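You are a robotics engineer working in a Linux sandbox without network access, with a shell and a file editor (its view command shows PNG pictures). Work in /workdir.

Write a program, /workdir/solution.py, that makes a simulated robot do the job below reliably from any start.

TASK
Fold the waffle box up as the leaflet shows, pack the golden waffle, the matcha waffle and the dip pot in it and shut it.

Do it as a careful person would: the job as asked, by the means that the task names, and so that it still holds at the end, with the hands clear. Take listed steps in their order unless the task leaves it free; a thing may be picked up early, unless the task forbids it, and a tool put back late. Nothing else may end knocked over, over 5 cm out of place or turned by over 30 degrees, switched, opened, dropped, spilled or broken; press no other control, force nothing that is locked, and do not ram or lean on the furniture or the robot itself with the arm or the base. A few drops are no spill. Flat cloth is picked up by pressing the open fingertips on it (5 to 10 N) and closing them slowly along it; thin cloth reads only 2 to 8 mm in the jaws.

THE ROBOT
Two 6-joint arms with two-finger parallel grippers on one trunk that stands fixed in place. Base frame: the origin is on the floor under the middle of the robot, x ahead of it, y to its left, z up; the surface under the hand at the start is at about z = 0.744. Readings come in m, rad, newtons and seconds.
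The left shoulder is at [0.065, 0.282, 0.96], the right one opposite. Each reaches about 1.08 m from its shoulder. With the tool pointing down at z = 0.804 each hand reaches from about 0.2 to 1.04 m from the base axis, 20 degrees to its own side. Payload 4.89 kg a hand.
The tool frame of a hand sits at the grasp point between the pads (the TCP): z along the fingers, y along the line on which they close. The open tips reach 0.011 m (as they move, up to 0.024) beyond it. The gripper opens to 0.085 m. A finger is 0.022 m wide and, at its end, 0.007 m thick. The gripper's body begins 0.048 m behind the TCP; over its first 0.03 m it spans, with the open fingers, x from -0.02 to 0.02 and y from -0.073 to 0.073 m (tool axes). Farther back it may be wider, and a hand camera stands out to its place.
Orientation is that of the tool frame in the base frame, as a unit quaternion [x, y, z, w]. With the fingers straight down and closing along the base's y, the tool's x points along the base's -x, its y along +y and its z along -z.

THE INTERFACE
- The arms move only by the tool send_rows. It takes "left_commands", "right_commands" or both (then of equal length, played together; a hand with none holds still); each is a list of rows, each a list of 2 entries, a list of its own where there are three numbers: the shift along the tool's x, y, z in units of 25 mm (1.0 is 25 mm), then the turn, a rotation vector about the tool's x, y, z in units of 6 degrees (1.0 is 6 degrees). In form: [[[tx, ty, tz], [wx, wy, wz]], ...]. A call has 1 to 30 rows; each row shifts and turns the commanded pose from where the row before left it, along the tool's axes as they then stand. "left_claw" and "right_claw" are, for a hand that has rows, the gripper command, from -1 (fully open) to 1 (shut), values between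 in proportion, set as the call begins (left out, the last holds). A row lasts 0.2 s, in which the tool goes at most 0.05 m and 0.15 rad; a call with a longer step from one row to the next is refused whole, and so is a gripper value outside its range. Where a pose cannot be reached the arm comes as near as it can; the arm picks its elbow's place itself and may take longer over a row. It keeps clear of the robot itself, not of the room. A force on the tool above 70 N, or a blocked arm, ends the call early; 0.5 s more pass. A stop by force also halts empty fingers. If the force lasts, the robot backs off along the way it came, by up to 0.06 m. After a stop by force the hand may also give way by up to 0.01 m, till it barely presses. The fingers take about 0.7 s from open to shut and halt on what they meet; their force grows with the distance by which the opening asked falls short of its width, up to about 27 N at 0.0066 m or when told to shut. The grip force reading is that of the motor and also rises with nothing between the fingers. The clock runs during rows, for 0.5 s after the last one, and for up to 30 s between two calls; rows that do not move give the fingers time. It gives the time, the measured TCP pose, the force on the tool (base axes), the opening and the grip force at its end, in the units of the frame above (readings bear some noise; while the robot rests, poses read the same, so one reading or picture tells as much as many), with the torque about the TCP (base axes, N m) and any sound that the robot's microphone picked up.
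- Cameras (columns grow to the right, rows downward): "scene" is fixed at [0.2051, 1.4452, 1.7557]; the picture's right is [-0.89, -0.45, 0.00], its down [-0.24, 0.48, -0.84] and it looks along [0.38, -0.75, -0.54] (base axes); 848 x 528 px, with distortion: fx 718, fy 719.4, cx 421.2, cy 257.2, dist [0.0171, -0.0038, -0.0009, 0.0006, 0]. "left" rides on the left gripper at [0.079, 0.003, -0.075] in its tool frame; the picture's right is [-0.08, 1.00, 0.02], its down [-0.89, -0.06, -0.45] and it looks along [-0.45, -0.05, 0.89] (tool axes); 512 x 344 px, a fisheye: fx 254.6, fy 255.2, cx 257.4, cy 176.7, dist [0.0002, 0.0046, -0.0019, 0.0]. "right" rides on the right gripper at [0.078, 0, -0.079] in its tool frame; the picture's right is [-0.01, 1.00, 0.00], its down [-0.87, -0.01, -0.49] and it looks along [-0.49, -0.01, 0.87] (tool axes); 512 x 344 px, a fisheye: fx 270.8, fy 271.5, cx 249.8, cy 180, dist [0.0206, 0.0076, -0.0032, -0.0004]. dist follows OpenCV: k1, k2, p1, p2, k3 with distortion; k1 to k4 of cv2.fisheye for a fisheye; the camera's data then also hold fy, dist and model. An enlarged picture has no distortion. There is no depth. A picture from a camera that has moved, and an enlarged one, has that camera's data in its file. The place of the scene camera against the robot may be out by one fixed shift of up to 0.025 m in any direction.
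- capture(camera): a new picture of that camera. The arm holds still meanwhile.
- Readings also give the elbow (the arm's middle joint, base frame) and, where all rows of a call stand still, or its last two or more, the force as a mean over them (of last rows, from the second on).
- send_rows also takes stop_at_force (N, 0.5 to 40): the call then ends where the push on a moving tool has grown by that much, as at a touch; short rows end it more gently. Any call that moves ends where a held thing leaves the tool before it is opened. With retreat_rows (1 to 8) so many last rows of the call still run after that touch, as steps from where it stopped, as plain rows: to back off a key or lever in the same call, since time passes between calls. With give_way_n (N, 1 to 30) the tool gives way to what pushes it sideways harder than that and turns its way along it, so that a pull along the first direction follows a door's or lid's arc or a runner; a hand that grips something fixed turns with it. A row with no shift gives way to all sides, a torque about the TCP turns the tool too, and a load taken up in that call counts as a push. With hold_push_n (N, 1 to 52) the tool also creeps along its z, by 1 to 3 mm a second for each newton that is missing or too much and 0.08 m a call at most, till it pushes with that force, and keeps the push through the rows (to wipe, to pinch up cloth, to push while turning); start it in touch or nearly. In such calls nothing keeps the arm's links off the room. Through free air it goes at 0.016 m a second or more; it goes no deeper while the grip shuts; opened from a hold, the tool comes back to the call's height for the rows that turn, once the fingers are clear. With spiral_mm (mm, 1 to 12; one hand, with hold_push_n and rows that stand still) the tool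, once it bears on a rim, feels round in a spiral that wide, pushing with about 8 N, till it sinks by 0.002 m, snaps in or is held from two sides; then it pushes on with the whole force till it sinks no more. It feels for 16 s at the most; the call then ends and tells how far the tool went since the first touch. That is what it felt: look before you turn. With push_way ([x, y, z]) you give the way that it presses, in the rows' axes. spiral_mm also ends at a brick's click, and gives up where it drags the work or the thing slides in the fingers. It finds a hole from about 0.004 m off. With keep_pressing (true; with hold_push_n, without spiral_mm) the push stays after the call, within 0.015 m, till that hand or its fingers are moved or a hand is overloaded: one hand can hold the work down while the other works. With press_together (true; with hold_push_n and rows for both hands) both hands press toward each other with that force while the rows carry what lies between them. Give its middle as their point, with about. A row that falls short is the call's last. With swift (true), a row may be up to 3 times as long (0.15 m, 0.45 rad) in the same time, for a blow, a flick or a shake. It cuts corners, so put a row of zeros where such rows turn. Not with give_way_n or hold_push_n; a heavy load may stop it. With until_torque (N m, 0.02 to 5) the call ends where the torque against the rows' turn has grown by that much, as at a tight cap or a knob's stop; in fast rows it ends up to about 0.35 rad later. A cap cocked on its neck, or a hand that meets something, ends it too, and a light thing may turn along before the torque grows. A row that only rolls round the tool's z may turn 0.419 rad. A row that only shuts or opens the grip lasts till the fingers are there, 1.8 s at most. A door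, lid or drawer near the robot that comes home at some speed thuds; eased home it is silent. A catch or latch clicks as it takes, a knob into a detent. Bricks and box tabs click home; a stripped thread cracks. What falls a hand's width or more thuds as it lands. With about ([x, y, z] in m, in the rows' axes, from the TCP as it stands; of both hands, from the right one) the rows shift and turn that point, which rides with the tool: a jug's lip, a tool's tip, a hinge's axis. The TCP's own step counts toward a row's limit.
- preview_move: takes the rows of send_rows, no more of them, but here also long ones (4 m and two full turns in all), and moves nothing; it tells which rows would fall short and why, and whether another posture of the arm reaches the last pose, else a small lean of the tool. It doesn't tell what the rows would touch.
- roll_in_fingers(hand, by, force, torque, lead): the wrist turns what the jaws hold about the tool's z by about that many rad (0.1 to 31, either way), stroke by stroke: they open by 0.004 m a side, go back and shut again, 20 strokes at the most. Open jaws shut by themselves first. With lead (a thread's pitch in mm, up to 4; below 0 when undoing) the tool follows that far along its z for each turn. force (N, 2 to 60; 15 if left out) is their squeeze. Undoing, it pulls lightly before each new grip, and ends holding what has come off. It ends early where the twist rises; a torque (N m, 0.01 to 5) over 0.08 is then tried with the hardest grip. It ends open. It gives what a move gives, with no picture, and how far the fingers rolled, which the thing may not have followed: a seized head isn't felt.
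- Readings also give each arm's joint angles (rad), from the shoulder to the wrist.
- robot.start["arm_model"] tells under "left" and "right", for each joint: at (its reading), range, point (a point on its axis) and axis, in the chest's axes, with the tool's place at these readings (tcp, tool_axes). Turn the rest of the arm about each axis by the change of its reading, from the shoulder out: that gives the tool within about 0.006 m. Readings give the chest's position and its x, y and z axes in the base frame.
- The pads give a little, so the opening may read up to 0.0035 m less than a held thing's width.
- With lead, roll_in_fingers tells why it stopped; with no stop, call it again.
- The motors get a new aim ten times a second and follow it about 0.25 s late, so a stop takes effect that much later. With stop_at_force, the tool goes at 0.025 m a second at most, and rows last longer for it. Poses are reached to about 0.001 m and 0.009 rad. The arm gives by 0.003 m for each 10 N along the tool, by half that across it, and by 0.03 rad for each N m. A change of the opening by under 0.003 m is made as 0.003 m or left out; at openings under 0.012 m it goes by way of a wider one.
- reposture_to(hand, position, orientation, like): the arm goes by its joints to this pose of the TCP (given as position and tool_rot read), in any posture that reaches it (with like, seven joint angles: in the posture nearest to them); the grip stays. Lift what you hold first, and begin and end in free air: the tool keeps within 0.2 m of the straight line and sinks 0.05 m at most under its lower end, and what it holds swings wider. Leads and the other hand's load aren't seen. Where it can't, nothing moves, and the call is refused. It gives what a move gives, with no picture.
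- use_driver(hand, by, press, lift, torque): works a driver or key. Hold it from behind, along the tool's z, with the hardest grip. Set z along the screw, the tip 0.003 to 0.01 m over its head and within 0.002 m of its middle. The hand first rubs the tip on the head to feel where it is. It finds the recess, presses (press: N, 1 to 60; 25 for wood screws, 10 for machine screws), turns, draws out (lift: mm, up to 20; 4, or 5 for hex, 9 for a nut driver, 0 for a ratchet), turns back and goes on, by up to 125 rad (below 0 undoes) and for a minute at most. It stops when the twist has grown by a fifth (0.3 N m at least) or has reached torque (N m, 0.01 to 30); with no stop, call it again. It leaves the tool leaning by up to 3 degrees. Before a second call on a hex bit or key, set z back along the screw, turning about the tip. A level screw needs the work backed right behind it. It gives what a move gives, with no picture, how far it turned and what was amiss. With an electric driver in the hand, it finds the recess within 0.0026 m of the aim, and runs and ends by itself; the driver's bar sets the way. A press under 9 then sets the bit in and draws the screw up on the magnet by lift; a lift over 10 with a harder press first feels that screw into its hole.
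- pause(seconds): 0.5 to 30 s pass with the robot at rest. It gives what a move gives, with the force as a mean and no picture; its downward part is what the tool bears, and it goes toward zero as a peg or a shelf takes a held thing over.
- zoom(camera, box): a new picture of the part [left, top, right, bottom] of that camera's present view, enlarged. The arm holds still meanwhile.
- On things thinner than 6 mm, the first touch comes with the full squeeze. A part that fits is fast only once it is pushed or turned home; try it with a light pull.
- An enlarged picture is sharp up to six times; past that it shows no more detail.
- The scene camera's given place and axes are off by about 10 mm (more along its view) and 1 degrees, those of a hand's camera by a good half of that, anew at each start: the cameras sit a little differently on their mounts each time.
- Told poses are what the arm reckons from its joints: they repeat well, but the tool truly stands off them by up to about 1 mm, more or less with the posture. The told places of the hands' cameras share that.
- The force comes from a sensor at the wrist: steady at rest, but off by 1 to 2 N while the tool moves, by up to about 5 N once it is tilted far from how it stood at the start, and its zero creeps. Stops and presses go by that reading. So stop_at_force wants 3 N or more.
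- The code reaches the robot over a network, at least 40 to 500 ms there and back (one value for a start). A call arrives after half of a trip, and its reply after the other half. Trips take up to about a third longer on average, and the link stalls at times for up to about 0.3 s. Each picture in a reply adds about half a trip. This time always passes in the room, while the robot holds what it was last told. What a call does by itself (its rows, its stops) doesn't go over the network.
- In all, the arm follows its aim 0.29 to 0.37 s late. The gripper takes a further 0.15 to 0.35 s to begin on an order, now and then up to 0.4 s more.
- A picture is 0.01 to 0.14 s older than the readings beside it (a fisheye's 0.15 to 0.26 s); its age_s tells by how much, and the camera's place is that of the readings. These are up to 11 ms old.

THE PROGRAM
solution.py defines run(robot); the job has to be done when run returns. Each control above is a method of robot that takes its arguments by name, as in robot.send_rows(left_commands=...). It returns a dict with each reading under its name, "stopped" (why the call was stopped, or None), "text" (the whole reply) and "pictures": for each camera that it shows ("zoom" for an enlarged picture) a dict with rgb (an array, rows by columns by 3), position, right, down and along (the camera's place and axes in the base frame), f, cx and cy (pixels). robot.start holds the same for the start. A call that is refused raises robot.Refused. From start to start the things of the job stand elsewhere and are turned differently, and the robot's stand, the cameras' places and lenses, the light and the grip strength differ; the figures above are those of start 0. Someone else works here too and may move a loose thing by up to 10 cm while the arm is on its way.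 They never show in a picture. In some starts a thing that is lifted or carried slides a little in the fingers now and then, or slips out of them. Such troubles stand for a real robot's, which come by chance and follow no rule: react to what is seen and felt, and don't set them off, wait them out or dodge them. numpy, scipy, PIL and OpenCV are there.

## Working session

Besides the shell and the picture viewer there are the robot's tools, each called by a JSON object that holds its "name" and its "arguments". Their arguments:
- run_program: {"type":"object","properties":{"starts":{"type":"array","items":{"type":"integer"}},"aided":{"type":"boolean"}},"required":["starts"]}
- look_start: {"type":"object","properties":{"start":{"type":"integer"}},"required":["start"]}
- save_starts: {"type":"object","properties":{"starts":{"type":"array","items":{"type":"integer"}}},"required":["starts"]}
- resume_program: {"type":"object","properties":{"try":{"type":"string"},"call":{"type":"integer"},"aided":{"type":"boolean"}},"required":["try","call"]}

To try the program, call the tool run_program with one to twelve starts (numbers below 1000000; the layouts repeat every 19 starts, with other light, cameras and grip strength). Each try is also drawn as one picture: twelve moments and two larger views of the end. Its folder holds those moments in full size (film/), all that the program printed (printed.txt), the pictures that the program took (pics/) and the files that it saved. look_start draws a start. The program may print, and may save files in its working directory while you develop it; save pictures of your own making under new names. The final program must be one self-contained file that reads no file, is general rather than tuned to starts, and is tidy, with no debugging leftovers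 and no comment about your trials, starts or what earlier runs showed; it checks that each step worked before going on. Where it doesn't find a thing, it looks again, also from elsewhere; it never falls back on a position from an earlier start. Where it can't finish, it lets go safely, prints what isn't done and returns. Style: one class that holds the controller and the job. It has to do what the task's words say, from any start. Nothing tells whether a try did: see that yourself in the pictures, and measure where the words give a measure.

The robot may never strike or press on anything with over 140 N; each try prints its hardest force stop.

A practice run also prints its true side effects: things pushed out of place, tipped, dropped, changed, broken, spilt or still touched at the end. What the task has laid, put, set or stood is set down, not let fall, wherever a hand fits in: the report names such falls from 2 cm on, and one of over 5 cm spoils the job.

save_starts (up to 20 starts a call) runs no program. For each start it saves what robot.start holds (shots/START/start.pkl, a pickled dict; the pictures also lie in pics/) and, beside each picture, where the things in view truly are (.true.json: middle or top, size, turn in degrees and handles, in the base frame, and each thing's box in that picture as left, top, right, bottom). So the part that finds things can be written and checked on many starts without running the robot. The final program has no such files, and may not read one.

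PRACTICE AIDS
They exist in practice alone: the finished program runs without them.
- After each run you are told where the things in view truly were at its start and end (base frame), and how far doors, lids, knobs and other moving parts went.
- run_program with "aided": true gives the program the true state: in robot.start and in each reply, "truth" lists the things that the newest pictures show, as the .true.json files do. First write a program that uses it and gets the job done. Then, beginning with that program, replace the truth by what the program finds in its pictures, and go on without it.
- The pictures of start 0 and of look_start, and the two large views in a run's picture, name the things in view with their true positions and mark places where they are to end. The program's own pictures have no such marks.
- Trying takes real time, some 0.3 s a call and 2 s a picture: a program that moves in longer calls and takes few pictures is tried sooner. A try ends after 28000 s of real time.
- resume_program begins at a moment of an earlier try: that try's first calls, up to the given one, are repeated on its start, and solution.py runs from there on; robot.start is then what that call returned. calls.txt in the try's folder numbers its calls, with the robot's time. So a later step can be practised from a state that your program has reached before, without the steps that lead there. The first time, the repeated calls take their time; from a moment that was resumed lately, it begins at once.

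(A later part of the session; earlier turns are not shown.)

```bash
cd /workdir && cat src/c_vision.py
```

```text
    # ------------------------------------------------------------------ seeing

    def view(self, camera, picture=None):
        """A picture with its camera's data and the arms' shapes."""
        picture = picture or self.robot.capture(camera=camera)['pictures'][camera]
        axes = np.column_stack([picture['right'], picture['down'], picture['along']])
        told = rigid(1000 * np.array(picture['position']), Rotation.from_matrix(axes).as_matrix())
        if camera in HANDS:
            self.lens[camera], self.mount[camera] = picture, inv(self.pose(camera)) @ told
        view = SimpleNamespace(camera=camera, lens=picture, told=told, eye=told @ self.trim[camera],
                               rgb=np.float32(picture['rgb']), arms=[self.shape(hand) for hand in HANDS])
        self.keep(view)  #dbg
        return view

    @staticmethod
    def in_sight(view, points):
        """Which points lie in the picture and not behind an arm."""
        height, width = view.lens['rgb'].shape[:2]
        pixels = project(view.lens, view.eye, points)
        rays = points - view.eye[:3, 3]
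        depth = norm(rays, axis=-1)
        rays = rays / depth[..., None]
        seen = (pixels > 4).all(-1) & (pixels < (width - 5, height - 5)).all(-1)
        seen &= rays @ view.eye[:3, 2] > cos(57)
        for arm in view.arms:
            for centre, radius in zip(arm.centres[0] - view.eye[:3, 3], arm.radii + 4):
                if norm(centre) > radius + 25:
                    along = rays @ centre
                    seen &= (along < np.sqrt(centre @ centre - radius ** 2)) | (along > depth + radius)
        return seen

    @staticmethod
    def card_depth(view, poses, points):
        """Where the ray to each point first meets card, as a multiple of the point's distance."""
        depth = np.full(points.shape[:-1], np.inf)
        for name, pose in poses.items():
            origin, rays = apply(inv(pose), view.eye[:3, 3]), (points - view.eye[:3, 3]) @ pose[:3, :3]
            t = (1.5 - origin[2]) / (rays[..., 2] + 1e-9)
            cells = np.clip(origin[:2] + rays[..., :2] * t[..., None] + 350.5, 0, 699).astype(int)
            met = PANELS[name].mask[cells[..., 1], cells[..., 0]] & (t > 0)
            depth = np.where(met, np.minimum(depth, t), depth)
        return depth

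    def look(self, hand, points, distance, unlike=()):
        """Take a picture from where the hand sees these points best, and unlike earlier views."""
        middle = (points.min(0) + points.max(0)) / 2
        eyes, slants = [], []
        for slant, bearing, roll in product((0, 15, 30, 45), range(0, 360, 30), range(0, 360, 30)):
            if slant or not bearing:
                facing = turn(turn(Z, bearing) @ Y, slant) @ turn(Z, roll) @ DOWN
                eyes.append(rigid(middle - facing[:, 2] * distance / cos(slant), facing @ turn(X, -10)))
                slants.append(slant)
        poses = np.array(eyes) @ inv(self.mount[hand])
        shape, other = arm_shape(hand, poses, OPEN), self.shape(OTHER[hand])
        gaps = self.clearance(shape, self.room_blocks() + self.card_blocks(), other)
        *rows, now, rest = stances(hand, np.r_[poses, [self.aim[hand], self.rest_pose(hand)]])
        for share in (0.12, 0.25, 0.4):
            on_the_way = stance_poses(hand, np.array(rows) + share * (rest - rows))
            gaps = np.minimum(gaps, arm_gaps(arm_shape(hand, on_the_way, OPEN), other))
        scores = {}
        for k in np.flatnonzero((gaps > 20) & (poses[:, 2, 2] < -0.55)):
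            own = SimpleNamespace(centres=shape.centres[k:k + 1, :12], radii=shape.radii[:12])
            seen = self.in_sight(SimpleNamespace(lens=self.lens[hand], eye=eyes[k], arms=[own, other]), points)
            novelty = min([1] + [norm(eyes[k][:3, :3] - view.eye[:3, :3]) / 3
                                 + norm(eyes[k][:3, 3] - view.eye[:3, 3]) / 700 for view in unlike])
            ease = min(gaps[k], 60) / 400 - abs(rows[k][6] - now[6]) / 3000
            scores[k] = seen.mean() + 0.8 * novelty - (slants[k] / 80) ** 2 + ease
        if not scores:
            raise RuntimeError(f'the {hand} hand has nowhere to look from')
        self.travel(hand, poses[max(scores, key=scores.get)], OPEN)
        return self.view(hand)

    def table_grid(self, cell=4):
        x, y = np.meshgrid(np.arange(250, 1450, cell), np.arange(-950, 1000, cell))
        return np.dstack([x, y, np.full(x.shape, self.place[2])])

    def slopes(self, view, grid, channel, blur, faint=8):
        """The gradient of one colour over the table's plane, with strong edges levelled."""
        image = cv2.GaussianBlur(sample(view.rgb, project(view.lens, view.eye, grid))[..., channel], (0, 0), blur)
        slope = np.dstack(np.gradient(image)[::-1])
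        seen = cv2.resize(np.float32(self.in_sight(view, grid[::3, ::3])), image.shape[::-1])
        return np.float32(slope / (norm(slope, axis=2, keepdims=True) + faint) * seen[..., None])

    @staticmethod
    def match_outline(slope, points, normals, yaw, cell=4):
        """How well a bright shape with this outline and yaw fits at each cell of the grid."""
        rotation = turn(Z, yaw)[:2, :2]
        cells = np.round(points[:, :2] @ rotation.T / cell).astype(int)
        reach = abs(cells).max()
        kernel = np.zeros((2 * reach + 1, 2 * reach + 1, 2), np.float32)
        np.add.at(kernel, (cells[:, 1] + reach, cells[:, 0] + reach), -normals[:, :2] @ rotation.T)
        return sum(cv2.filter2D(slope[..., k], -1, kernel[..., k], borderType=cv2.BORDER_CONSTANT)
                   for k in (0, 1)) / len(points)

    def spot_blank(self, views):
        """The flat blank's rough place in the view that shows it best, or None."""
        grid = self.table_grid()
        points, normals = (np.concatenate([getattr(p, key) for p in PANELS.values()]) for key in ('rim', 'normals'))
        above = SimpleNamespace(eye=rigid(1e4 * Z))
        outer = np.isinf(self.card_depth(above, panel_poses(np.eye(4), {}), points + 5 * normals))
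        best = 0.35, None
        for view in views:
            slope = self.slopes(view, grid, 0, 1.5)
            for yaw in range(0, 360, 3):
                fit = self.match_outline(slope, points[outer], normals[outer], yaw)
                if fit.max() > best[0]:
                    best = fit.max(), np.r_[grid.reshape(-1, 3)[fit.argmax()], yaw]
        self.note('spot_blank', best)  #dbg
        return best[1]

    def card_edges(self, view, reach):
        """Look for edges within reach (pixels) of the card's outline.

        Returns how many of its points are in sight, and a function that tells by how much
        given poses of the panels miss the edges found.
        """
        poses = panel_poses(self.box, self.angles)
        rims, acrosses, alongs = [], [], []
        for name, panel in PANELS.items():
            alongs.append(np.cross(panel.normals, Z))
            rays = unit(panel.rim - apply(inv(poses[name]), view.eye[:3, 3]))
            across = unit(np.cross(rays, alongs[-1]))
            acrosses.append(across * np.sign((across * panel.normals).sum(1, keepdims=True)))
            cut_in_view = (rays * panel.normals).sum(1) < 0
            overhang = np.where(panel.cut, abs(across[:, 2]) * np.where(cut_in_view, 0.3, 1), 1)
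            rims.append(panel.rim + 1.5 * overhang[:, None] * acrosses[-1])

        def outline(poses, shifts=[0] * len(rims)):
            return np.concatenate([apply(pose, rim + shift) for pose, rim, shift in zip(poses.values(), rims, shifts)])

        points = outline(poses)
        across, along = outline(poses, acrosses) - points, outline(poses, alongs) - points
        pixels = project(view.lens, view.eye, points)
        normals = unit(project(view.lens, view.eye, points + across) - pixels)
        usable = self.in_sight(view, points)
        for beyond in (2, 6):
            usable &= np.isinf(self.card_depth(view, poses, points + beyond * across))
        offsets = np.arange(-reach - 2, reach + 3)
        profile = np.mean([sample(view.rgb, project(view.lens, view.eye, points + aside * along)[:, None]
                                  + normals[:, None] * offsets[:, None]) for aside in np.linspace(-5, 5, 5)], 0) @ (1, 0, -0.6)
        drop = profile[:, :-2] - profile[:, 2:]
        peak = 1 + (drop[:, 1:-1] * (1 - 0.4 * abs(offsets[2:-2]) / reach)).argmax(1)
        before, at, after = (drop[np.arange(len(peak)), peak + k] for k in (-1, 0, 1))
        found = usable & (at > 15) & (at >= before) & (at >= after)
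        shift = offsets[1 + peak] + 0.5 * (after - before) / np.maximum(2 * at - before - after, 1e-3)
        pixels = pixels + normals * shift[:, None]
        self.edges = pixels, usable, found  #dbg
        return usable.sum(), lambda poses: ((project(view.lens, view.eye, outline(poses)[found]) - pixels[found])
                                            * normals[found]).sum(1)

    def fit_box(self, views, names=(), reaches=(6, 3, 2), calibrate=False):
        """Fit the box's place and these fold angles to its outline; if asked, its height and the cameras too.

        Returns the share of the outline that lies where it should.
        """
        free = [0, 1, 2, 3] if calibrate else [0, 1, 3]
        cameras = HANDS if calibrate else ()
        loose = [name for name, panel in PANELS.items() if panel.parent == 'lid' and self.angles[name] > 20]
        doubts = {**dict.fromkeys(loose, 5), **dict.fromkeys(names, 15)}
        expected = vec(*(self.angles[name] for name in doubts))

        def misses(values):
            self.place[free], bends, trims = np.split(values, [len(free), len(free) + len(doubts)])
            self.angles.update(zip(doubts, expected + bends))
            for camera, trim in zip(cameras, trims.reshape(-1, 6)):
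                self.trim[camera] = rigid(trim[:3], Rotation.from_rotvec(trim[3:] / 500).as_matrix())
            for view in views:
                view.eye = view.told @ self.trim[view.camera]
            poses = panel_poses(self.box, self.angles)
            return np.concatenate([edge(poses) for edge in edges])

        def costs(values, scale):
            miss = misses(values) / scale
            return np.r_[values[len(free):] / spreads, scale * np.sign(miss) * np.sqrt(np.log1p(miss ** 2))]

        spreads = vec(*doubts.values(), *[8] * 6 * len(cameras))
        values = np.r_[self.place[free], 0 * spreads]
        for reach in reaches:
            counts, edges = zip(*(self.card_edges(view, reach) for view in views))
            if len(misses(values)) < 30:
                return 0
            values = least_squares(costs, values, args=[reach / 4], max_nfev=25).x
        share = (abs(misses(values)) < 1.3).sum() / sum(counts)
        self.note('fit_box share %.2f n %d' % (share, sum(counts)), self.place, self.box_error(), self.angle_error(doubts)) if calibrate else 0  #dbg
        return share

    def card_cues(self, view):
        """The view without distortion: where it is card-coloured (up to 1) or not (-1), and dark cut edges."""
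        rays = np.dstack([*np.meshgrid(*(np.arange(-half, half) for half in FLAT_MIDDLE)),
                          np.full(2 * FLAT_MIDDLE[::-1], FLAT_FOCUS)]) @ view.eye[:3, :3].T
        points = view.eye[:3, 3] + rays * (view.eye[2, 3] - self.place[2]) / np.maximum(-rays[..., 2:], 20)
        seen = cv2.resize(np.float32(self.in_sight(view, points[2::4, 2::4])), points.shape[1::-1]) > 0.9
        red, _, blue = np.moveaxis(np.log(sample(view.rgb, project(view.lens, view.eye, points)) + 8), 2, 0)
        warmth = cv2.GaussianBlur(red - blue, (0, 0), 0.8)
        warmth -= np.percentile(warmth[seen], 20)
        card = np.clip(np.minimum(warmth - 0.27, 0.85 - warmth) / 0.08, -1, 1)
        dark = cv2.morphologyEx(red, cv2.MORPH_BLACKHAT, np.ones((7, 7)))
        return card * seen, np.clip(cv2.GaussianBlur(dark, (0, 0), 1.5) * 8 - 0.6, 0, 1) * seen

    def match_box(self, views, names):
        """The place and the angles of these folds at which the box covers what looks like card.

        Returns two answers, the likelier first: one found from what is expected, one from guessed angles.
        """
        cues = [(inv(view.eye), *self.card_cues(view)) for view in views]
        expected = np.r_[self.place, [self.angles[name] for name in names]]

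        def likeness(values):
            poses = panel_poses(level(values[:4]), {**self.angles, **dict(zip(names, values[4:]))})
            total = -2 * np.minimum(abs(values - expected), 20).sum()
            total += 30 * min(0, min(apply(poses[name], PANELS[name].corners)[:, 2].min() for name in PANELS) - values[2])
            for inward, card, dark in cues:
                covered = np.zeros(card.shape, np.uint8)
                for name, panel in PANELS.items():
                    pose = inward @ poses[name]
                    cv2.fillPoly(covered, [np.int32(16 * flat_pixels(apply(pose, panel.corners)))], 1, shift=4)
                    if name in names:
                        rim = apply(pose, panel.rim)
                        facing = np.maximum(-(unit(rim) @ pose[:3, :3] * panel.normals).sum(1), 0)
                        total += 20 * (facing * panel.cut) @ sample(dark, flat_pixels(rim))
                total += cv2.mean(card, covered)[0] * cv2.countNonZero(covered)
            return total

        def climb(values, stages):
            best = likeness(values)
            for size, moves in stages:
                for _ in range(4 if size else 1):
                    before = best
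                    for move in moves:
                        amounts = (-size, size) if size else np.arange(-15, 120, 7) - values @ move
                        for trial in values + np.outer(amounts, move):
                            score = likeness(trial)
                            if score > best:
                                values, best = trial, score
                    if best == before:
                        break
            return values

        units = np.eye(len(expected))
        shifts, bends = [units[0], units[1], units[3] / 4], dict(zip(names, units[4:]))
        pairs = [bends[PANELS[name].parent] - share * bends[name]
                 for name in names if PANELS[name].parent in names for share in (1, 1.5)]
        pairs += [share * bend + np.r_[self.box[:3, :3] @ PANELS[name].out, np.zeros(len(names) + 1)]
                  for name, bend in bends.items() for share in (-2, -1, -0.5, 0.5, 1, 2)]
        fine = [(size, [*shifts, *bends.values(), *pairs]) for size in (8, 4, 2)]
        guesses = np.random.default_rng(0).uniform(0, 100, (100 * len(names), len(names)))
        guesses = sorted((np.r_[self.place, guess] for guess in guesses), key=likeness)[-4:]
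        answers = (climb(expected, [(40, shifts), (16, shifts), (None, bends.values()), *fine]),
                   max((climb(guess, fine) for guess in (expected, *guesses)), key=likeness))
        return sorted(answers, key=likeness, reverse=True)

    def find_box(self, views, names):
        """Fit the box to the views. Returns the share of its outline that fits, and the greatest change of an angle."""
        expected, fits = self.angles, []
        for values in self.match_box(views, names):
            self.place, self.angles = values[:4].copy(), {**expected, **dict(zip(names, values[4:]))}
            share = self.fit_box(views, names)
            change = max((abs(self.angles[name] - expected[name]) for name in names), default=0)
            fits.append((share + 0.16 * (change < 15) - 0.08 * len(fits), share, change, self.place, self.angles))
        _, share, change, self.place, self.angles = max(fits, key=lambda fit: fit[0])
        self.note('box', *['%.2f' % f[1] for f in fits], '%.2f' % share, self.box_error(), self.angle_error(names))  #dbg
        return share, change

    def card_points(self, names=PANELS):
        poses = panel_poses(self.box, self.angles)
        return np.concatenate([apply(poses[name], PANELS[name].corners) for name in names])

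    def inspect(self, hand, *names):
        """See where the box is and how it is folded, at these creases and those that stand free."""
        points = self.card_points([*PANELS, *names * 4])
        for group in (('floor', 'back wall'), ('front wall', 'inner wall'), ('back wall', 'lid')):
            names += group * bool(4 < self.angles[group[0]] < 80)
        names, views = [name for name in PANELS if name in names], []
        place, expected = self.place, self.angles
        for distance, least in ((250, 0.5), (280, 0.46), (430, 0.42), (250, 0.38)):
            views = views[-1:] + [self.look(hand, points, distance, views)]
            self.place, self.angles = place, expected
            share, change = self.find_box(views, names)
            if share < least:
                points = self.card_points()
            elif len(views) > 1 or (change < 13 and 'lid' not in names):
                return
        self.place, self.angles = place, expected
        raise RuntimeError("the box can't be made out")

    def check(self, hand, name, least, *names):
        """Make sure by sight that a panel is folded at least so far."""
        self.inspect(hand, name, *names)
        self.note('CHECK', name, self.true_angles())  #dbg
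        if self.angles[name] < least:
            raise RuntimeError(f'the {name} is not folded')

    def find_table(self, views):
        """The corner where the table's front edge meets the counter on the right."""
        grid = self.table_grid()
        above = SimpleNamespace(eye=rigid(self.place[:3] + 1e4 * Z))
        card = np.isfinite(self.card_depth(above, panel_poses(self.box, self.angles), grid))
        bare = cv2.dilate(np.uint8(card), np.ones((11, 11))) == 0
        slopes = np.array([self.slopes(view, grid, 0, 1.2, 2) * bare[..., None] for view in views])
        cells = grid[..., :2] - self.place[:2]

        def strongest(across, near, far, start, end, signed):
            along = across[::-1] * (-1, 1)
            offsets, lengths = cells @ across, cells @ along
            inside = (offsets > near) & (offsets < far) & (lengths > start) & (lengths < end)
            steps = slopes[:, inside] @ across
            votes = ((steps if signed else abs(steps)) - abs(slopes[:, inside] @ along)).sum(0)
            sums = np.convolve(np.bincount(np.int32(offsets[inside] - near), votes), np.hanning(21), 'same')
            return sums.max(), near + sums.argmax()

        (_, front), yaw = max((strongest(vec(cos(yaw), sin(yaw)), -380, -30, -650, 550, False), yaw)
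                              for yaw in np.arange(-45, 80, 0.5))
        _, end = strongest(vec(sin(yaw), -cos(yaw)), 300, 1100, front, front + 400, True)
        self.corner = np.r_[self.place[:3] + turn(Z, yaw) @ vec(front, -end, 0), yaw]

    def find_leaflet(self, views):
        """Fit the leaning white sheet to the views, beginning with its lower edge on the table."""
        grid = self.table_grid()
        slope = sum(self.slopes(view, grid, 2, 1.5) for view in views)
        across = np.outer(np.linspace(-0.48, 0.48, 40) * LEAFLET_WIDTH, Y)
        up = turn(Y, -LEAFLET_SLOPE) @ X
        rising = np.outer(np.linspace(0.03, 0.97, 20) * LEAFLET_LENGTH, up)
        border = np.concatenate([across, rising + Y * LEAFLET_WIDTH / 2, rising - Y * LEAFLET_WIDTH / 2])
        outward = np.repeat([-up, Y, -Y], (40, 20, 20), 0)

        def best_of(places):
            poses = np.array([level(place) for place in places])
            inner, outer = ((border + gap * outward) @ poses[:, :3, :3].transpose(0, 2, 1) + poses[:, None, :3, 3]
                            for gap in (-5, 5))
            total = 0
            for view in views:
                white, beside = (sample(view.rgb, project(view.lens, view.eye, points))[..., 2]
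                                 for points in (inner, outer))
                total += (np.clip(white - beside, -20, 110) * self.in_sight(view, inner)).sum(1)
            return places[np.argmax(total)]

        behind = apply(inv(level(self.corner)), grid)[..., 0] > 250
        behind &= norm(grid - apply(self.box, 60 * Y), axis=2) > 175
        places = []
        for yaw in self.corner[3] + np.arange(-60, 61, 3):
            fit = self.match_outline(slope, across, np.tile(-X, (40, 1)), yaw) * behind
            middle = grid.reshape(-1, 3)[fit.argmax()]
            places += [np.r_[middle + turn(Z, yaw) @ Y * shift, yaw] for shift in range(-160, 161, 8)]
        place = best_of(places)
        for size in (6, 3, 1.5):
            place = best_of([place + size * vec(x, y, 0, yaw / 4) for x, y, yaw in product(range(-2, 3), repeat=3)])
        self.leaflet = place

    def table_top(self, cell, height=0):
        """A grid of points this high over the table, from its corner on."""
        x, y = np.meshgrid(np.arange(0, 700, cell), np.arange(0, 1200, cell))
        return apply(level(np.r_[self.corner[:2], self.place[2] + height, self.corner[3]]), np.dstack([x, y, 0 * x]))

    def before_leaflet(self, view, points):
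        """Which points are neither hidden by the leaflet nor seen against it."""
        eye, rays = apply(inv(self.leaflet_sheet()), view.eye[:3, 3]), apply(inv(self.leaflet_sheet()), points)
        crossing = eye + (rays - eye) * eye[2] / (eye[2] - rays[..., 2:])
        return (rays[..., 2] > 30) | (abs(crossing) > vec(LEAFLET_LENGTH, LEAFLET_WIDTH, 1) / 2 + 4).any(-1)

    def coloured_like(self, view, name, points):
        """How much points have this food's colour, judged against the grey of the table; 0 is in doubt."""
        table = self.table_top(8)
        bare = self.in_sight(view, table) & self.before_leaflet(view, table)
        bare &= np.isinf(self.card_depth(view, panel_poses(self.box, self.angles), table))
        if bare.sum() < 50:
            return np.full(points.shape[:-1], -1.0)
        colours, greys = (np.log(sample(view.rgb, project(view.lens, view.eye, p)) + 4) for p in (points, table))
        red, green, blue = np.moveaxis(colours - np.median(greys[bare], 0), -1, 0)
        yellow = green - blue
        orange = 3 * (red - green) - yellow / 2
        return np.min({'golden waffle': (yellow - 0.48, orange - 0.1, red + 0.5),
                       'matcha waffle': (yellow - 0.37, -orange - 0.1, green + 0.7),
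                       'dip pot': (blue / 1.5 - 0.32, 0.3 + blue - red)}[name], 0)

    def spot_food(self, view, name, lift=0):
        """A food's place and size, if it is seen lying this high above the table.

        It is the patch of its colour that has its shape at the most levels of strictness.
        """
        pot, cell = name == 'dip pot', 1.25
        grid = self.table_top(cell, lift + RIM_HEIGHTS[name])
        rough, unhindered = grid[::6, ::6], SimpleNamespace(lens=view.lens, eye=view.eye, arms=[])
        in_frame = np.uint8(self.in_sight(unhindered, rough) & self.before_leaflet(view, rough))
        likeness = np.where(cv2.resize(in_frame, grid.shape[1::-1]), self.coloured_like(view, name, grid), -1)
        likeness = cv2.medianBlur(np.float32(likeness), 3)
        contours = [contour for strictness in np.linspace(-0.2, 0.2, 11) for contour in
                    cv2.findContours(np.uint8(likeness > strictness), cv2.RETR_LIST, cv2.CHAIN_APPROX_NONE)[0]
                    if len(contour) > 60 and cv2.contourArea(contour, oriented=True) < 0]
        found = []
        for contour in contours:
            middle, sides, yaw = cv2.minAreaRect(contour)
            length, width = cell * (max(sides) + 0.3), cell * (min(sides) + 0.3)
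            filled = cv2.contourArea(cv2.convexHull(contour)) * cell ** 2 / (length * width)
            if pot:
                likely = 38 < width < 58 and length < 1.12 * width and 0.68 < filled < 0.86
                length = width = (length + width) / 2
            else:
                likely = 86 < length < 125 and 1.8 < length / width < 2.45 and filled > 0.8
            place = np.r_[apply(level(self.corner), cell * vec(*middle, 0))[:2], self.place[2] + lift,
                          self.corner[3] + yaw + 90 * (sides[1] > sides[0])]
            food = SimpleNamespace(name=name, place=place, size=vec(length, width, POT_HEIGHT if pot else WAFFLE_HEIGHT))
            if likely and cv2.contourArea(contour) * cell ** 2 > 0.55 * length * width:
                on_card = np.isfinite(self.card_depth(view, panel_poses(self.box, self.angles), place[None, :3]))[0]
                found += [food] * int(self.lies_in_box(food) or not on_card)
        votes = max(([food for food in found if norm(food.place[:2] - other.place[:2]) < 4] for other in found),
                    key=len, default=[])
        self.votes = len(votes)  #dbg
        votes.sort(key=lambda food: food.size[1])
        return votes[len(votes) // 2] if len(votes) > (1 if lift else 3) else None

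    def food_shift(self, hand, food, pose):
        """How far from this pose the hand's camera sees a food; None if it is nowhere near."""
        spots = vec(*product(np.linspace(-0.46, 0.46, 7), np.linspace(-0.44, 0.44, 7), (0,)))
        if food.name == 'dip pot':
            spots /= np.maximum(norm(spots, axis=1, keepdims=True) / 0.44, 1)
        spots = apply(pose, spots * food.size + RIM_HEIGHTS[food.name] * Z)
        shifts = vec(*product(range(-20, 21), range(-20, 21), (0,)))
        likeness = self.coloured_like(self.view(hand), food.name, spots + shifts[:, None])
        for strictness in (0, -0.06, -0.12, -0.18):
            shares = (likeness > strictness).mean(1)
            best = np.argmax(shares - norm(shifts, axis=1) / 250)
            if shares[best] > 0.8 + strictness:
                self.note('food_shift', shifts[best], '%.2f' % shares[best], self.food_error(food.name, pose), strictness)  #dbg
                return shifts[best]
        return None

    def see_foods(self, view):
        """Note where the view shows foods on the table, and tell which."""
        seen = {name: self.spot_food(view, name) for name in FOODS if name not in self.packed}
        self.foods.update({name: food for name, food in seen.items() if food})
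        return [name for name, food in seen.items() if food]

    @staticmethod
    def nearest(point):
        return min(HANDS, key=lambda hand: norm(point - ARM_BASE * MIRROR[hand]))

    def look_at_table(self, middle, distance, unlike=()):
        hand = self.nearest(middle)
        self.park(OTHER[hand])
        return self.look(hand, middle + distance * vec(*product((-0.3, 0, 0.3), (-0.3, 0, 0.3), (0,))), distance, unlike)

    def find_food(self, name):
        """Look at a food from close by; where it isn't to be seen, search the table for it."""
        views = []
        for along in (None, 250, 500, 750, 1000, 300):
            if along:
                self.see_foods(self.look_at_table(apply(level(self.corner), vec(230, along, 0)), 400))
            if name in self.foods:
                views.append(self.look_at_table(self.foods.pop(name).place[:3], 230, views))
                if name in self.see_foods(views[-1]):
                    self.note('found', self.foods[name].size, self.food_error(name, level(self.foods[name].place)))  #dbg
                    return self.foods[name]
        raise RuntimeError(f"the {name} can't be found")

    def survey(self):
        """Find the blank, the table and the leaflet, and true up the hand cameras on the blank."""
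        views = [self.view(hand) for hand in HANDS]
        place = self.spot_blank(views)
        self.move({hand: [rigid(Z * max(0, REST_HEIGHT - aim[2, 3])) @ aim] for hand, aim in self.aim.items()})
        if place is None:
            place = self.spot_blank([self.view('scene')])
        for y in (300, 0, 600):
            if place is None:
                place = self.spot_blank([self.look('left', vec((780, y, TABLE_GUESS)), 430)])
        if place is None:
            raise RuntimeError('the blank is not in sight')
        self.place = place
        for distance, hand in ((420, 'left'), (420, 'right'), (250, 'right'), (250, 'left')):
            self.park(OTHER[hand])
            own = []
            for _ in range(3):
                own.append(self.look(hand, self.card_points(), distance, own))
            views += own
            self.fit_box(views, reaches=(12, 8, 5, 3, 2), calibrate=True)
            if distance > 400:
                views.append(self.view(OTHER[hand]))
                self.find_table(views)
                self.find_leaflet(views)
                self.note('room', self.corner, self.leaflet)  #dbg
        for view in views[::-1]:
            self.see_foods(view)
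        self.note('foods', *[self.food_error(name, level(food.place)) for name, food in self.foods.items()])  #dbg
        for name in FOODS:
            if name not in self.foods:
                self.find_food(name)
```

```bash
cd /workdir && cat tmp/dryrobot.py && for f in tmp/a3.py tmp/b1.py tmp/b2.py tmp/b3.py tmp/bench.py tmp/mkbench.py tmp/bsum.py dry.sh build.sh src/dbg.py dev/x5.py; do echo "=== $f"; cat $f; done
```

```text
import os,sys,pickle,json,time,types
os.chdir('/workdir/tmp'); exec(open('/workdir/solution.py').read())
class Dry:
    class Refused(Exception): pass
    def __init__(s,i):
        s.start=pickle.load(open(f'/workdir/shots/{i}/start.pkl','rb'))
        T={}
        for c in ['scene','left','right']:
            for t in json.load(open(f'/workdir/shots/{i}/pics/000_{c}.true.json'))['things']: T[t['name']]=t
        s.start['truth']=list(T.values()); s.r=dict(s.start); s.r['text']=''; s.r['stopped']=None; s.calls=0
    def send_rows(s,**k):
        r=dict(s.r); s.calls+=1
        for h in HANDS:
            if h+'_commands' in k:
                p=np.array(r[h+'_position']); R=Rotation.from_quat(r[h+'_tool_rot'])
                for t,w in k[h+'_commands']:
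                    assert norm(t)<=2 and norm(w)*6<=8.59
                    p=p+R.apply(t)*.025; R=R*Rotation.from_rotvec(np.radians(6)*np.array(w))
                r[h+'_position']=p; r[h+'_tool_rot']=R.as_quat(); n=len(k[h+'_commands'])
                if h+'_claw' in k: r[h+'_gripper_width']=(1-k[h+'_claw'])*.0425
        r['time_s']+=n*.2+.8; s.r=r; return r
    def pause(s,seconds): s.r['time_s']+=seconds; return s.r
    def capture(s,camera):
        p=dict(s.start['pictures'][camera])
        if camera!='scene':
            T=[rigid(r[camera+'_position'],Rotation.from_quat(r[camera+'_tool_rot']).as_matrix()) for r in (s.start,s.r)]; T=T[1]@inv(T[0])
            p['position']=apply(T,np.array(p['position']))
            for k in ('right','down','along'): p[k]=T[:3,:3]@p[k]
        return {'pictures':{camera:p}}
def topmap(s,views,extra=()):
    g=s.table_grid(); acc=np.zeros(g.shape); n=np.zeros(g.shape[:2])+1e-6
    for v in views:
        m=s.in_sight(v,g); acc+=sample(v.rgb,project(v.lens,v.eye,g))*m[...,None]; n+=m
    im=np.uint8(np.clip(acc/n[...,None]*1.2,0,255))[:,:,::-1].copy()
    def poly(P,c,cl=False): cv2.polylines(im,[np.int32((P[:,:2]-g[0,0,:2])/4*16)],cl,c,1,cv2.LINE_AA,4)
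    if s.corner is not None: poly(apply(level(s.corner),vec((600,0,0),(0,0,0),(0,1200,0))),(0,0,255))
    if s.leaflet is not None: poly(apply(level(s.leaflet),vec((60,210,0),(0,210,0),(0,-210,0),(60,-210,0))),(255,0,0))
    for f in s.foods.values(): poly(apply(level(f.place),vec((1,1,0),(1,-1,0),(-1,-1,0),(-1,1,0))*f.size/2),(255,255,0),True)
    for pl in extra:
        for p in PANELS.values(): poly(apply(level(pl),p.corners),(0,255,0),True)
    return im.transpose(1,0,2)[::-1,::-1][40:280,30:460].copy()
def mosaic(ims,c,name='m0.png'):
    ims=list(ims)
    while len(ims)%c: ims.append(ims[0]*0)
    cv2.imwrite(name,np.vstack([np.hstack(ims[k:k+c]) for k in range(0,len(ims),c)]))
def load(run,k):
    v,state,truth=pickle.load(open(f'/workdir/runs/{run}/view%03d.pkl'%k,'rb'))
    v=SimpleNamespace(**v); v.rgb=np.float32(v.lens['rgb']); return v,state,truth
def restore(run,k):
    v,state,truth=load(run,k); s=WaffleBoxJob(Dry(0)); s.__dict__.update(state); s.reply=dict(truth=truth or [],time_s=0); s.note=print; s.keep=lambda v:0; return s,v
ROOMS=pickle.load(open('/workdir/tmp/rooms.pkl','rb'))
def job(i,quiet=True):
    s=WaffleBoxJob(Dry(i)); s.keep=lambda v:0; s.note=(lambda *a:0) if quiet else print
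    for h in HANDS: s.view(h)
    s.place,s.corner,s.leaflet=[np.array(a,float) for a in ROOMS[i%19]]
    t=s.truth('waffle box'); s.place=np.r_[np.array(t['centre'])*1e3-1.5*Z,t['yaw']]
    for n in FOODS:
        t=s.truth(n)
        if t: s.foods[n]=SimpleNamespace(name=n,place=vec(t['centre'][0]*1e3,t['centre'][1]*1e3,s.place[2],t['yaw']),size=np.array(t['size'])*1e3)
    return s
def sketch(s,extra=(),text='',arms=()):
    im=np.full((250,380,3),40,np.uint8)
    px=lambda P:np.int32(np.c_[(950-P[:,1])/4.5,(1300-P[:,0])/4.5]*16)
    def poly(P,c,cl=False): cv2.polylines(im,[px(P)],cl,c,1,cv2.LINE_AA,4)
    poly(apply(level(s.corner),vec((700,0,0),(0,0,0),(0,1200,0),(700,1200,0))),(0,0,255),True)
    poly(apply(level(s.leaflet),vec((150,210,0),(0,210,0),(0,-210,0),(150,-210,0))),(255,255,255),True)
    for n,f in s.foods.items(): poly(apply(level(f.place),vec((1,1,0),(1,-1,0),(-1,-1,0),(-1,1,0))*f.size/2),{'g':(0,160,255),'m':(0,200,100),'d':(255,255,255)}[n[0]],True)
    for pl,c in [(s.place,(120,160,200))]+[(e,(0,255,0)) for e in extra]:
        for p in PANELS.values(): poly(apply(level(pl),p.corners),c,True)
    for a in arms:
        for c,r in zip(a.centres[0],a.radii): cv2.circle(im,tuple(int(v) for v in px(c[None])[0]),int(r/4.5*16),(255,200,100),1,cv2.LINE_AA,4)
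    for h in HANDS: poly(ARM_BASE*MIRROR[h]+927*np.c_[cos(np.arange(-90,91,5)),sin(np.arange(-90,91,5)),np.zeros(37)],(90,90,90))
    cv2.putText(im,text,(3,243),0,.45,(255,255,255),1,cv2.LINE_AA); im[:,-1]=im[-1]=150
    return im
def overlay(s,v,k=3,col=(0,255,0),im=None):
    if im is None: im=cv2.resize(np.uint8(np.clip(v.rgb*1.15,0,255))[...,::-1],None,fx=k,fy=k,interpolation=cv2.INTER_CUBIC)
    poses=panel_poses(s.box,s.angles)
    for n,p in PANELS.items():
        P=apply(poses[n],p.rim)
        for q in project(v.lens,v.eye,P): cv2.circle(im,tuple(np.int32(((q+.5)*k-.5)*16).tolist()),16,col,-1,cv2.LINE_AA,4)
    return im
def truly(s,truth):
    s.reply['truth']=truth; true_place(s); s.angles.update(truth_angles(s))
=== tmp/a3.py
exec(open('/workdir/tmp/dryrobot.py').read())
for run,k0,groups in (('066_start97',92,[[92],[92,93],[93],[93,94],[96],[96,97],[99,100],[103,104]]),('066_start102',93,[[93]]),('066_start102',91,[[91],[91,92]])):
  for g in groups:
    s,_=restore(run,k0); views=[restore(run,k)[1] for k in g]; t=time.time()
    s.note=lambda *a:print(g,*a,'%.1fs'%(time.time()-t))
    s.find_box(views,BACK)
=== tmp/b1.py
exec(open('/workdir/tmp/dryrobot.py').read())
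import glob,re
run=sys.argv[1]
L=open('/workdir/runs/%s/log.txt'%run).read().split('\n')
for a,b in zip(L,L[1:]):
    if 'STEP' in a and float(sys.argv[2])<float(a.split()[0])<float(sys.argv[3]): print(a)
    if ' view ' in a and ' box ' in b and float(sys.argv[2])<float(a.split()[0])<float(sys.argv[3]):
        k=int(a.split()[2]); v,st,tr=load(run,k)
        print(k,re.sub(' +',' ',b),'| before',{n:round(float(st['angles'][n])) for n in ('floor','back wall','lid','left wing','right wing')}.values())
=== tmp/b2.py
exec(open('/workdir/tmp/dryrobot.py').read())
rows=[]
for a in sys.argv[1:]:
    run,k=a.split(':'); s,v=restore(run,int(k)); tr=s.reply['truth']; s.angles.update(truth_angles(s))
    card,dark=s.card_cues(v)
    im=overlay(s,v,1); c=cv2.resize(np.uint8(np.dstack([127+127*card,127+127*card,np.maximum(127+127*card,255*dark)])),(512,344))
    rows.append(np.hstack([im,c])); s.note=lambda *a:0
    print(a,'share at truth',s.fit_box([v],['back wall','lid']),s.angle_error(['back wall','lid']))
cv2.imwrite('sheet.png',np.vstack(rows))
=== tmp/b3.py
exec(open('/workdir/tmp/dryrobot.py').read())
import glob,re
runs=sorted(glob.glob('/workdir/runs/06[678]_*')); part=int(sys.argv[1]); np.set_printoptions(precision=2)
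for d in runs[part::2]:
    run=d.split('/')[-1]; out=[]
    for k in range(18,90,4):
        try: s,v=restore(run,k)
        except FileNotFoundError: break
        if not s.truth('waffle box') or s.angles['floor']>3 or s.packed or s.carried: continue
        s.angles.update(truth_angles(s))
        rays=np.dstack([*np.meshgrid(*(np.arange(-h,h,4) for h in FLAT_MIDDLE)),np.full(FLAT_MIDDLE[::-1]//2,FLAT_FOCUS)])@v.eye[:3,:3].T
        P=v.eye[:3,3]+rays*(v.eye[2,3]-s.place[2])/np.maximum(-rays[...,2:],20)
        seen=s.in_sight(v,P); c=sample(v.rgb,project(v.lens,v.eye,P))
        on=cv2.erode(np.uint8(np.isfinite(s.card_depth(v,panel_poses(s.box,s.angles),P))&seen),np.ones((5,5)))>0
        if on.sum()<100: continue
        w=np.log(c[...,0]+8)-np.log(c[...,2]+8); ref=np.percentile(w[seen],20); w-=ref
        out.append((np.percentile(w[on],10),np.percentile(w[on],90),np.percentile(c[on][:,0],90),(c[on][:,0]>245).mean(),np.percentile(w[on&(c[...,0]<235)],10) if (on&(c[...,0]<235)).any() else 1,ref))
    o=np.array(out)
    if len(o): print(run[1:3]+run[9:],'w10 %.2f w90 %.2f red %.0f clip %.2f unclipped w10 %.2f ref %.2f'%(o[:,0].min(),o[:,1].max(),o[:,2].max(),o[:,3].max(),o[:,4].min(),o[:,5].mean()))
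=== tmp/bench.py
exec(open('/workdir/tmp/dryrobot.py').read())
P_=dict(band=0,aside=(-5,-2.5,0,2.5,5),mix=(1,0,0),least=22,free=0); P_.update(eval('dict(%s)'%os.environ.get('P','')))
B=pickle.load(open('bench.pkl','rb')); s=WaffleBoxJob(Dry(0)); s.note=lambda *a:0; s.box_error=s.angle_error=lambda *a:''
res=[]; t0=time.time()
for j,rep in product(range(int(sys.argv[1]),len(B),2),range(3)):
    run,k,place,ang=B[j]; v,st,tr=load(run,k); s.trim=st['trim']; rng=np.random.default_rng(j+1000*rep)
    s.place=place+np.r_[rng.uniform(-5,5,2),0,rng.uniform(-1.5,1.5)]
    s.angles={n:a+(rng.uniform(-1,1)*(2 if 'side' in n or (ang['inner wall']>90 and n in FRONT) else 6) if a>4 else 0) for n,a in ang.items()}
    if ang['floor']: s.angles.update({'back wall':0,'lid':0})
    s.look=lambda *a: v
    s.corner,s.leaflet=st['corner'],st['leaflet']
    names=[]
    for group in (('floor',), ('front wall', 'inner wall'), ('back wall', 'lid')): names += group * bool(4 < s.angles[group[0]] < 80)
    if P_['free']: names+=[n for n in ('left wing','right wing','flap') if s.angles[n]>4]
    if P_.get('sag') and ang['floor']: names+=['back wall']; s.angles['back wall']=-3
    s.match_box([v],names); e0=apply(inv(level(place)),s.place[:3]); sh=s.fit_box([v],names,P_.get('r',(6,3,2)))
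    e=apply(inv(level(place)),s.place[:3])
    res.append((j,run,k,sh,e0[0],e0[1],e[0],e[1],wrap(s.place[3]-place[3]),max([0]+[abs(s.angles[n]-ang[n]) for n in names if n!='inner wall'])))
pickle.dump(res,open('res%s.pkl'%sys.argv[1],'wb')); print('%.1f s each'%((time.time()-t0)/len(res)))
=== tmp/mkbench.py
exec(open('/workdir/tmp/dryrobot.py').read())
import glob,re
out=[]
for d in sorted(glob.glob('/workdir/runs/0[4-9]*')):
    run=d.split('/')[-1]
    if run<'049' or not os.path.exists(d+'/log.txt'): continue
    L=open(d+'/log.txt').read().split('\n'); known={}
    for a,b in zip(L,L[1:]):
        m=re.match(r'\d+ view (\d+)',a)
        if not m: continue
        k=int(m[1]); v,st,tr=load(run,k)
        if not tr: continue
        s=SimpleNamespace(reply=dict(truth=tr)); known.update(truth_angles(s))
        if 'fit_box' not in b or k<17: continue
        T={t['name']:t for t in tr}
        if 'waffle box' not in T: continue
        t=T['waffle box']; ang={**dict.fromkeys(PANELS,0),**st['angles'],**known}
        ang['floor']=t['tilt']; ang['back wall']-=t['tilt']
        place=np.r_[0,0,0,t['yaw']]
        place[:3]=np.array(t['centre'])*1e3-apply(panel_poses(level(place),ang)['floor'],vec(0,-.8,1.5)); place[2]=st['place'][2]
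        out.append((run,k,place,ang))
pickle.dump(out,open('bench.pkl','wb')); print(len(out))
=== tmp/bsum.py
import pickle,numpy as np,sys
R=sorted(pickle.load(open('/workdir/tmp/res0.pkl','rb'))+pickle.load(open('/workdir/tmp/res1.pkl','rb'))); B=pickle.load(open('/workdir/tmp/bench.pkl','rb'))
A=np.array([r[3:] for r in R]); e0=np.hypot(A[:,1],A[:,2]); e=np.hypot(A[:,3],A[:,4])
g=np.array([2 if B[r[0]][3]['floor'] else 1 if B[r[0]][3]['front wall']>85 else 0 for r in R])
p=lambda a:'/'.join('%.1f'%x for x in np.percentile(a,[50,80,95,100]))
for k,n in enumerate(('early','tray','tipped')):
    m=g==k; print(' ',n,m.sum(),'match',p(e0[m]),'fit',p(e[m]),'ang',p(A[m,6]),'share %.2f/%.2f'%tuple(np.percentile(A[m,0],[5,50])))
if len(sys.argv)>1:
    for k in np.argsort(-e*(g<2))[:int(sys.argv[1])]: print(*R[k][:3],np.round(A[k],1))
=== dry.sh
#!/bin/bash
# usage: dry.sh script starts...
cd /workdir; export OMP_NUM_THREADS=1; f=$1; shift; a=("$@"); n=$(( (${#a[@]}+1)/2 ))
timeout 560 python3 $f "${a[@]:0:$n}" > tmp/o1.txt 2>&1 & timeout 560 python3 $f "${a[@]:$n}" > tmp/o2.txt 2>&1; wait
cat tmp/o1.txt tmp/o2.txt | sed 's/:25\/0//g; s/  */ /g'
=== build.sh
#!/bin/bash
cd /workdir
if [ "$1" = final ]; then cat src/[a-z]_*.py | grep -v '#dbg$' > solution.py
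else cat src/[a-z]_*.py src/dbg.py "$@" > solution.py; fi
python3 -m py_compile solution.py
=== src/dbg.py


import pickle, time, traceback
np.set_printoptions(suppress=True, linewidth=200, precision=1)
_f = open("log.txt", "w"); VERBOSE = True
def _note(s, *a): print('%.0f' % s.reply.get('time_s', 0), *a, file=_f, flush=True)
def _heard(s):
    ex = [l for l in s.reply['text'].split('\n') if l and not l.startswith(('left_', 'right_', 'chest', 'time_s', 'stops so')) and 'joints allow' not in l]
    if ex: s.note('>>', [e[:150] for e in ex])
def _truth(s, name, r=None):
    for t in (r or s.reply).get('truth', []):
        if t['name'] == name: return t
def _box_error(s):
    t = s.truth('waffle box')
    if not t: return ''
    return 'true-est %s yaw %.1f t%g' % (apply(inv(s.box), np.array(t['centre']) * 1e3) - 1.5 * Z, wrap(t['yaw'] - s.place[3]), t['tilt'])
def _true_angles(s):
    return ' '.join(''.join(w[0] for w in t['name'].split()[2:]).upper() + '=%g' % t['now'] for t in sorted(s.reply.get('truth', []), key=lambda t: t['name']) if 'now' in t and abs(t['now'] - s.last.get(t['name'], 0)) > .7 and not s.last.update({t['name']: t['now']}))
def _log(s, tag, h, spot=TIP):
    s.note(tag, h[0], 'at', s.spot(h, spot), 'err', (s.pose(h) - s.aim[h])[:3, 3] @ s.box[:3, :3], 'F', s.force(h), 'w%.1f' % s.width(h), s.true_angles(), s.box_error())
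def _keep(s, view):
    s.kept = getattr(s, 'kept', 0) + 1
    state = {k: v for k, v in s.__dict__.items() if k not in ('robot', 'reply', 'lens', 'mask')}
    v = dict(view.__dict__); v.pop('rgb'); v['lens'] = dict(v['lens'])
    pickle.dump((v, state, s.reply.get('truth')), open('view%03d.pkl' % s.kept, 'wb'))
    s.note('view', s.kept, view.camera)
for _k, _v in dict(note=_note, heard_log=_heard, truth=_truth, box_error=_box_error, true_angles=_true_angles, log=_log, keep=_keep, last={}).items():
    setattr(WaffleBoxJob, _k, _v)

def run(robot):
    s = WaffleBoxJob(robot)
    if 'STATE_' in globals():
        import base64, zlib
        s.__dict__.update(pickle.loads(zlib.decompress(base64.b64decode(STATE_)))); s.angles = {**dict.fromkeys(PANELS, 0), **s.angles}; s.retries = 0; s.pause(0.5)
        if s.holder: s.holder.hold = next((h for h in (ON_LID, ON_WALL) if hasattr(s.holder, 'hold') and np.array_equal(h.spots, s.holder.hold.spots)), ON_FLOOR)
    try: trial(s)
    except Exception as e: s.note('EXC', repr(e), [(f.name, f.lineno) for f in traceback.extract_tb(e.__traceback__)[2:]])
ROOMS_=[[[749.0, 220.0, 744.0, -37.0], [636.7, -574.4, 744.0, 2.0], [995.9, 163.4, 744.0, -13.8]], [[839.0, 11.0, 741.0, 169.0], [593.5, -650.4, 741.0, 1.0], [1024.9, -15.9, 741.0, -9.1]], [[812.0, 155.0, 748.0, 7.0], [997.9, -439.7, 748.0, 33.0], [1068.1, 319.8, 748.0, 34.5]], [[778.0, -195.0, 748.0, -24.0], [519.5, -725.8, 748.0, -7.5], [1050.3, -45.6, 748.0, -21.8]], [[775.0, 21.0, 741.0, -175.0], [596.0, -668.6, 741.0, 0.5], [1006.0, -180.5, 741.0, 4.2]], [[829.0, 152.0, 734.0, 31.0], [714.0, -547.0, 734.0, 11.5], [1058.5, 101.3, 734.0, 14.9]], [[777.0, 12.0, 732.0, -2.0], [604.2, -712.2, 732.0, -2.5], [962.9, -20.4, 732.0, -5.5]], [[702.0, 353.0, 733.0, 53.0], [904.6, -147.4, 733.0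, 39.5], [858.1, 542.9, 733.0, 41.0]], [[786.0, 224.0, 745.0, 158.0], [650.0, -580.0, 745.0, 1.5], [1000.0, 150.0, 745.0, 1.0]], [[703.0, 255.0, 741.0, 20.0], [930.0, -350.0, 741.0, 29.0], [994.9, 341.5, 741.0, 44.0]], [[805.0, 22.0, 732.0, 149.0], [451.6, -680.2, 732.0, -12.5], [960.5, -159.5, 732.0, -21.1]], [[760.0, 197.0, 733.0, 12.0], [703.2, -558.7, 733.0, 11.0], [1038.8, 46.6, 733.0, -4.8]], [[779.0, -97.0, 738.0, 157.0], [456.4, -810.0, 738.0, -11.5], [1008.6, -226.4, 738.0, -12.6]], [[849.0, -61.0, 749.0, 157.0], [518.9, -774.1, 749.0, -11.0], [1025.0, -254.6, 749.0, -27.5]], [[752.0, 183.0, 742.0, 29.0], [689.8, -560.8, 742.0, 6.5], [1120.5, 126.0, 742.0, 8.4]], [[809.0, 232.0, 735.0, 155.0], [763.0, -507.8, 735.0, 10.5], [1144.9, 171.8, 735.0, 10.9]], [[756.0, -2.0, 745.0, -1.0], [677.1, -598.1, 745.0, 7.0], [1012.1, 15.0, 745.0, 3.2]], [[827.0, 318.0, 739.0, 36.0], [787.3, -422.5, 739.0, 15.0], [1042.5, 231.4, 739.0, 21.0]], [[754.0, 427.0, 742.0, 77.0], [898.5, -88.9, 742.0, 42.5], [880.6, 605.7, 742.0, 35.8]]]
def true_foods(s,r=None):
    for n in FOODS:
        t=s.truth(n,r)
        if t: s.foods[n]=SimpleNamespace(name=n,place=vec(t['centre'][0]*1e3,t['centre'][1]*1e3,t['foot_top_z'][0]*1e3,t['yaw']),size=np.array(t['size'])*1e3)
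def true_place(s):
    t=s.truth('waffle box'); s.place=np.r_[np.array(t['centre'])*1e3-1.5*Z,t['yaw']]; s.place[:3]=apply(s.box,.8*Y)
def cheat(s):
    for h in HANDS: s.view(h,s.robot.start['pictures'][h])
    true_place(s); true_foods(s)
    _,s.corner,s.leaflet=map(np.array,min(ROOMS_,key=lambda r:norm(r[0][:2]-s.place[:2])+abs(wrap(r[0][3]-s.place[3]))))
    s.corner[2]=s.leaflet[2]=s.place[2]
def _trace(s, way, w):
    s.note(' sw', way.hand[0], s.reached(way, w), 'F', s.load(way), s.true_angles(), *(['H', s.force(s.holder.hand), s.box_error()[8:]] if VERBOSE and s.holder else []))
def truth_angles(s, r=None):
    out = {}
    for t in (r or s.reply).get('truth', []):
        if 'now' in t: out[t['name'][11:].replace('lid wing', 'wing').replace('lid flap', 'flap')] = t['now']
    return out
def _angle_error(s, names):
    a = truth_angles(s)
    return ' '.join('%s %.0f/%s' % (''.join(w[0] for w in n.split()).upper(), s.angles[n], '%.0f' % a[n] if n in a else '?') for n in names)
WaffleBoxJob.angle_error = _angle_error
def _food_error(s, name, pose):
    t = s.truth(name)
    if not t: return name[0] + ':?'
    return '%s: true-est %s yaw %.0f t%g %s' % (name[0], apply(inv(pose), np.r_[t['centre'][:2], t['foot_top_z'][0]] * 1e3), wrap(t['yaw'] - heading(pose[:, 0]), 180), t['tilt'], np.int32(np.array(t['size']) * 1e3 + .5))
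WaffleBoxJob.food_error = _food_error
WaffleBoxJob.trace = _trace
def why(s, ways, n=2):
    table, *room = s.room_blocks(); out = []
    for h in HANDS:
      for w in [w for w in s.rank(ways, s.card_blocks()) if w.hand == h][:n]:
        g = lambda b, k: (block_gaps(w.shape.centres[:, k:], b) - w.shape.radii[k:])
        f = lambda a, k=0: '%.0f@%s' % (a.min(), ','.join(str(i + (k if j else 0)) for j, i in enumerate(np.unravel_index(a.argmin(), a.shape))))
        out.append('%s c%.0f: sp %s leaf %s ctr %s tab %s card %s' % (w.hand[0], w.cost, f(w.shape.spare), f(g(room[:1], 0)), f(g(room[1:], 0)), f(g([table], 6), 6), f(g(s.card_blocks(), 12), 12)))
    return '\n    ' + '\n    '.join(out) + '\n'
=== dev/x5.py
def trial(s):
    s.run()
```

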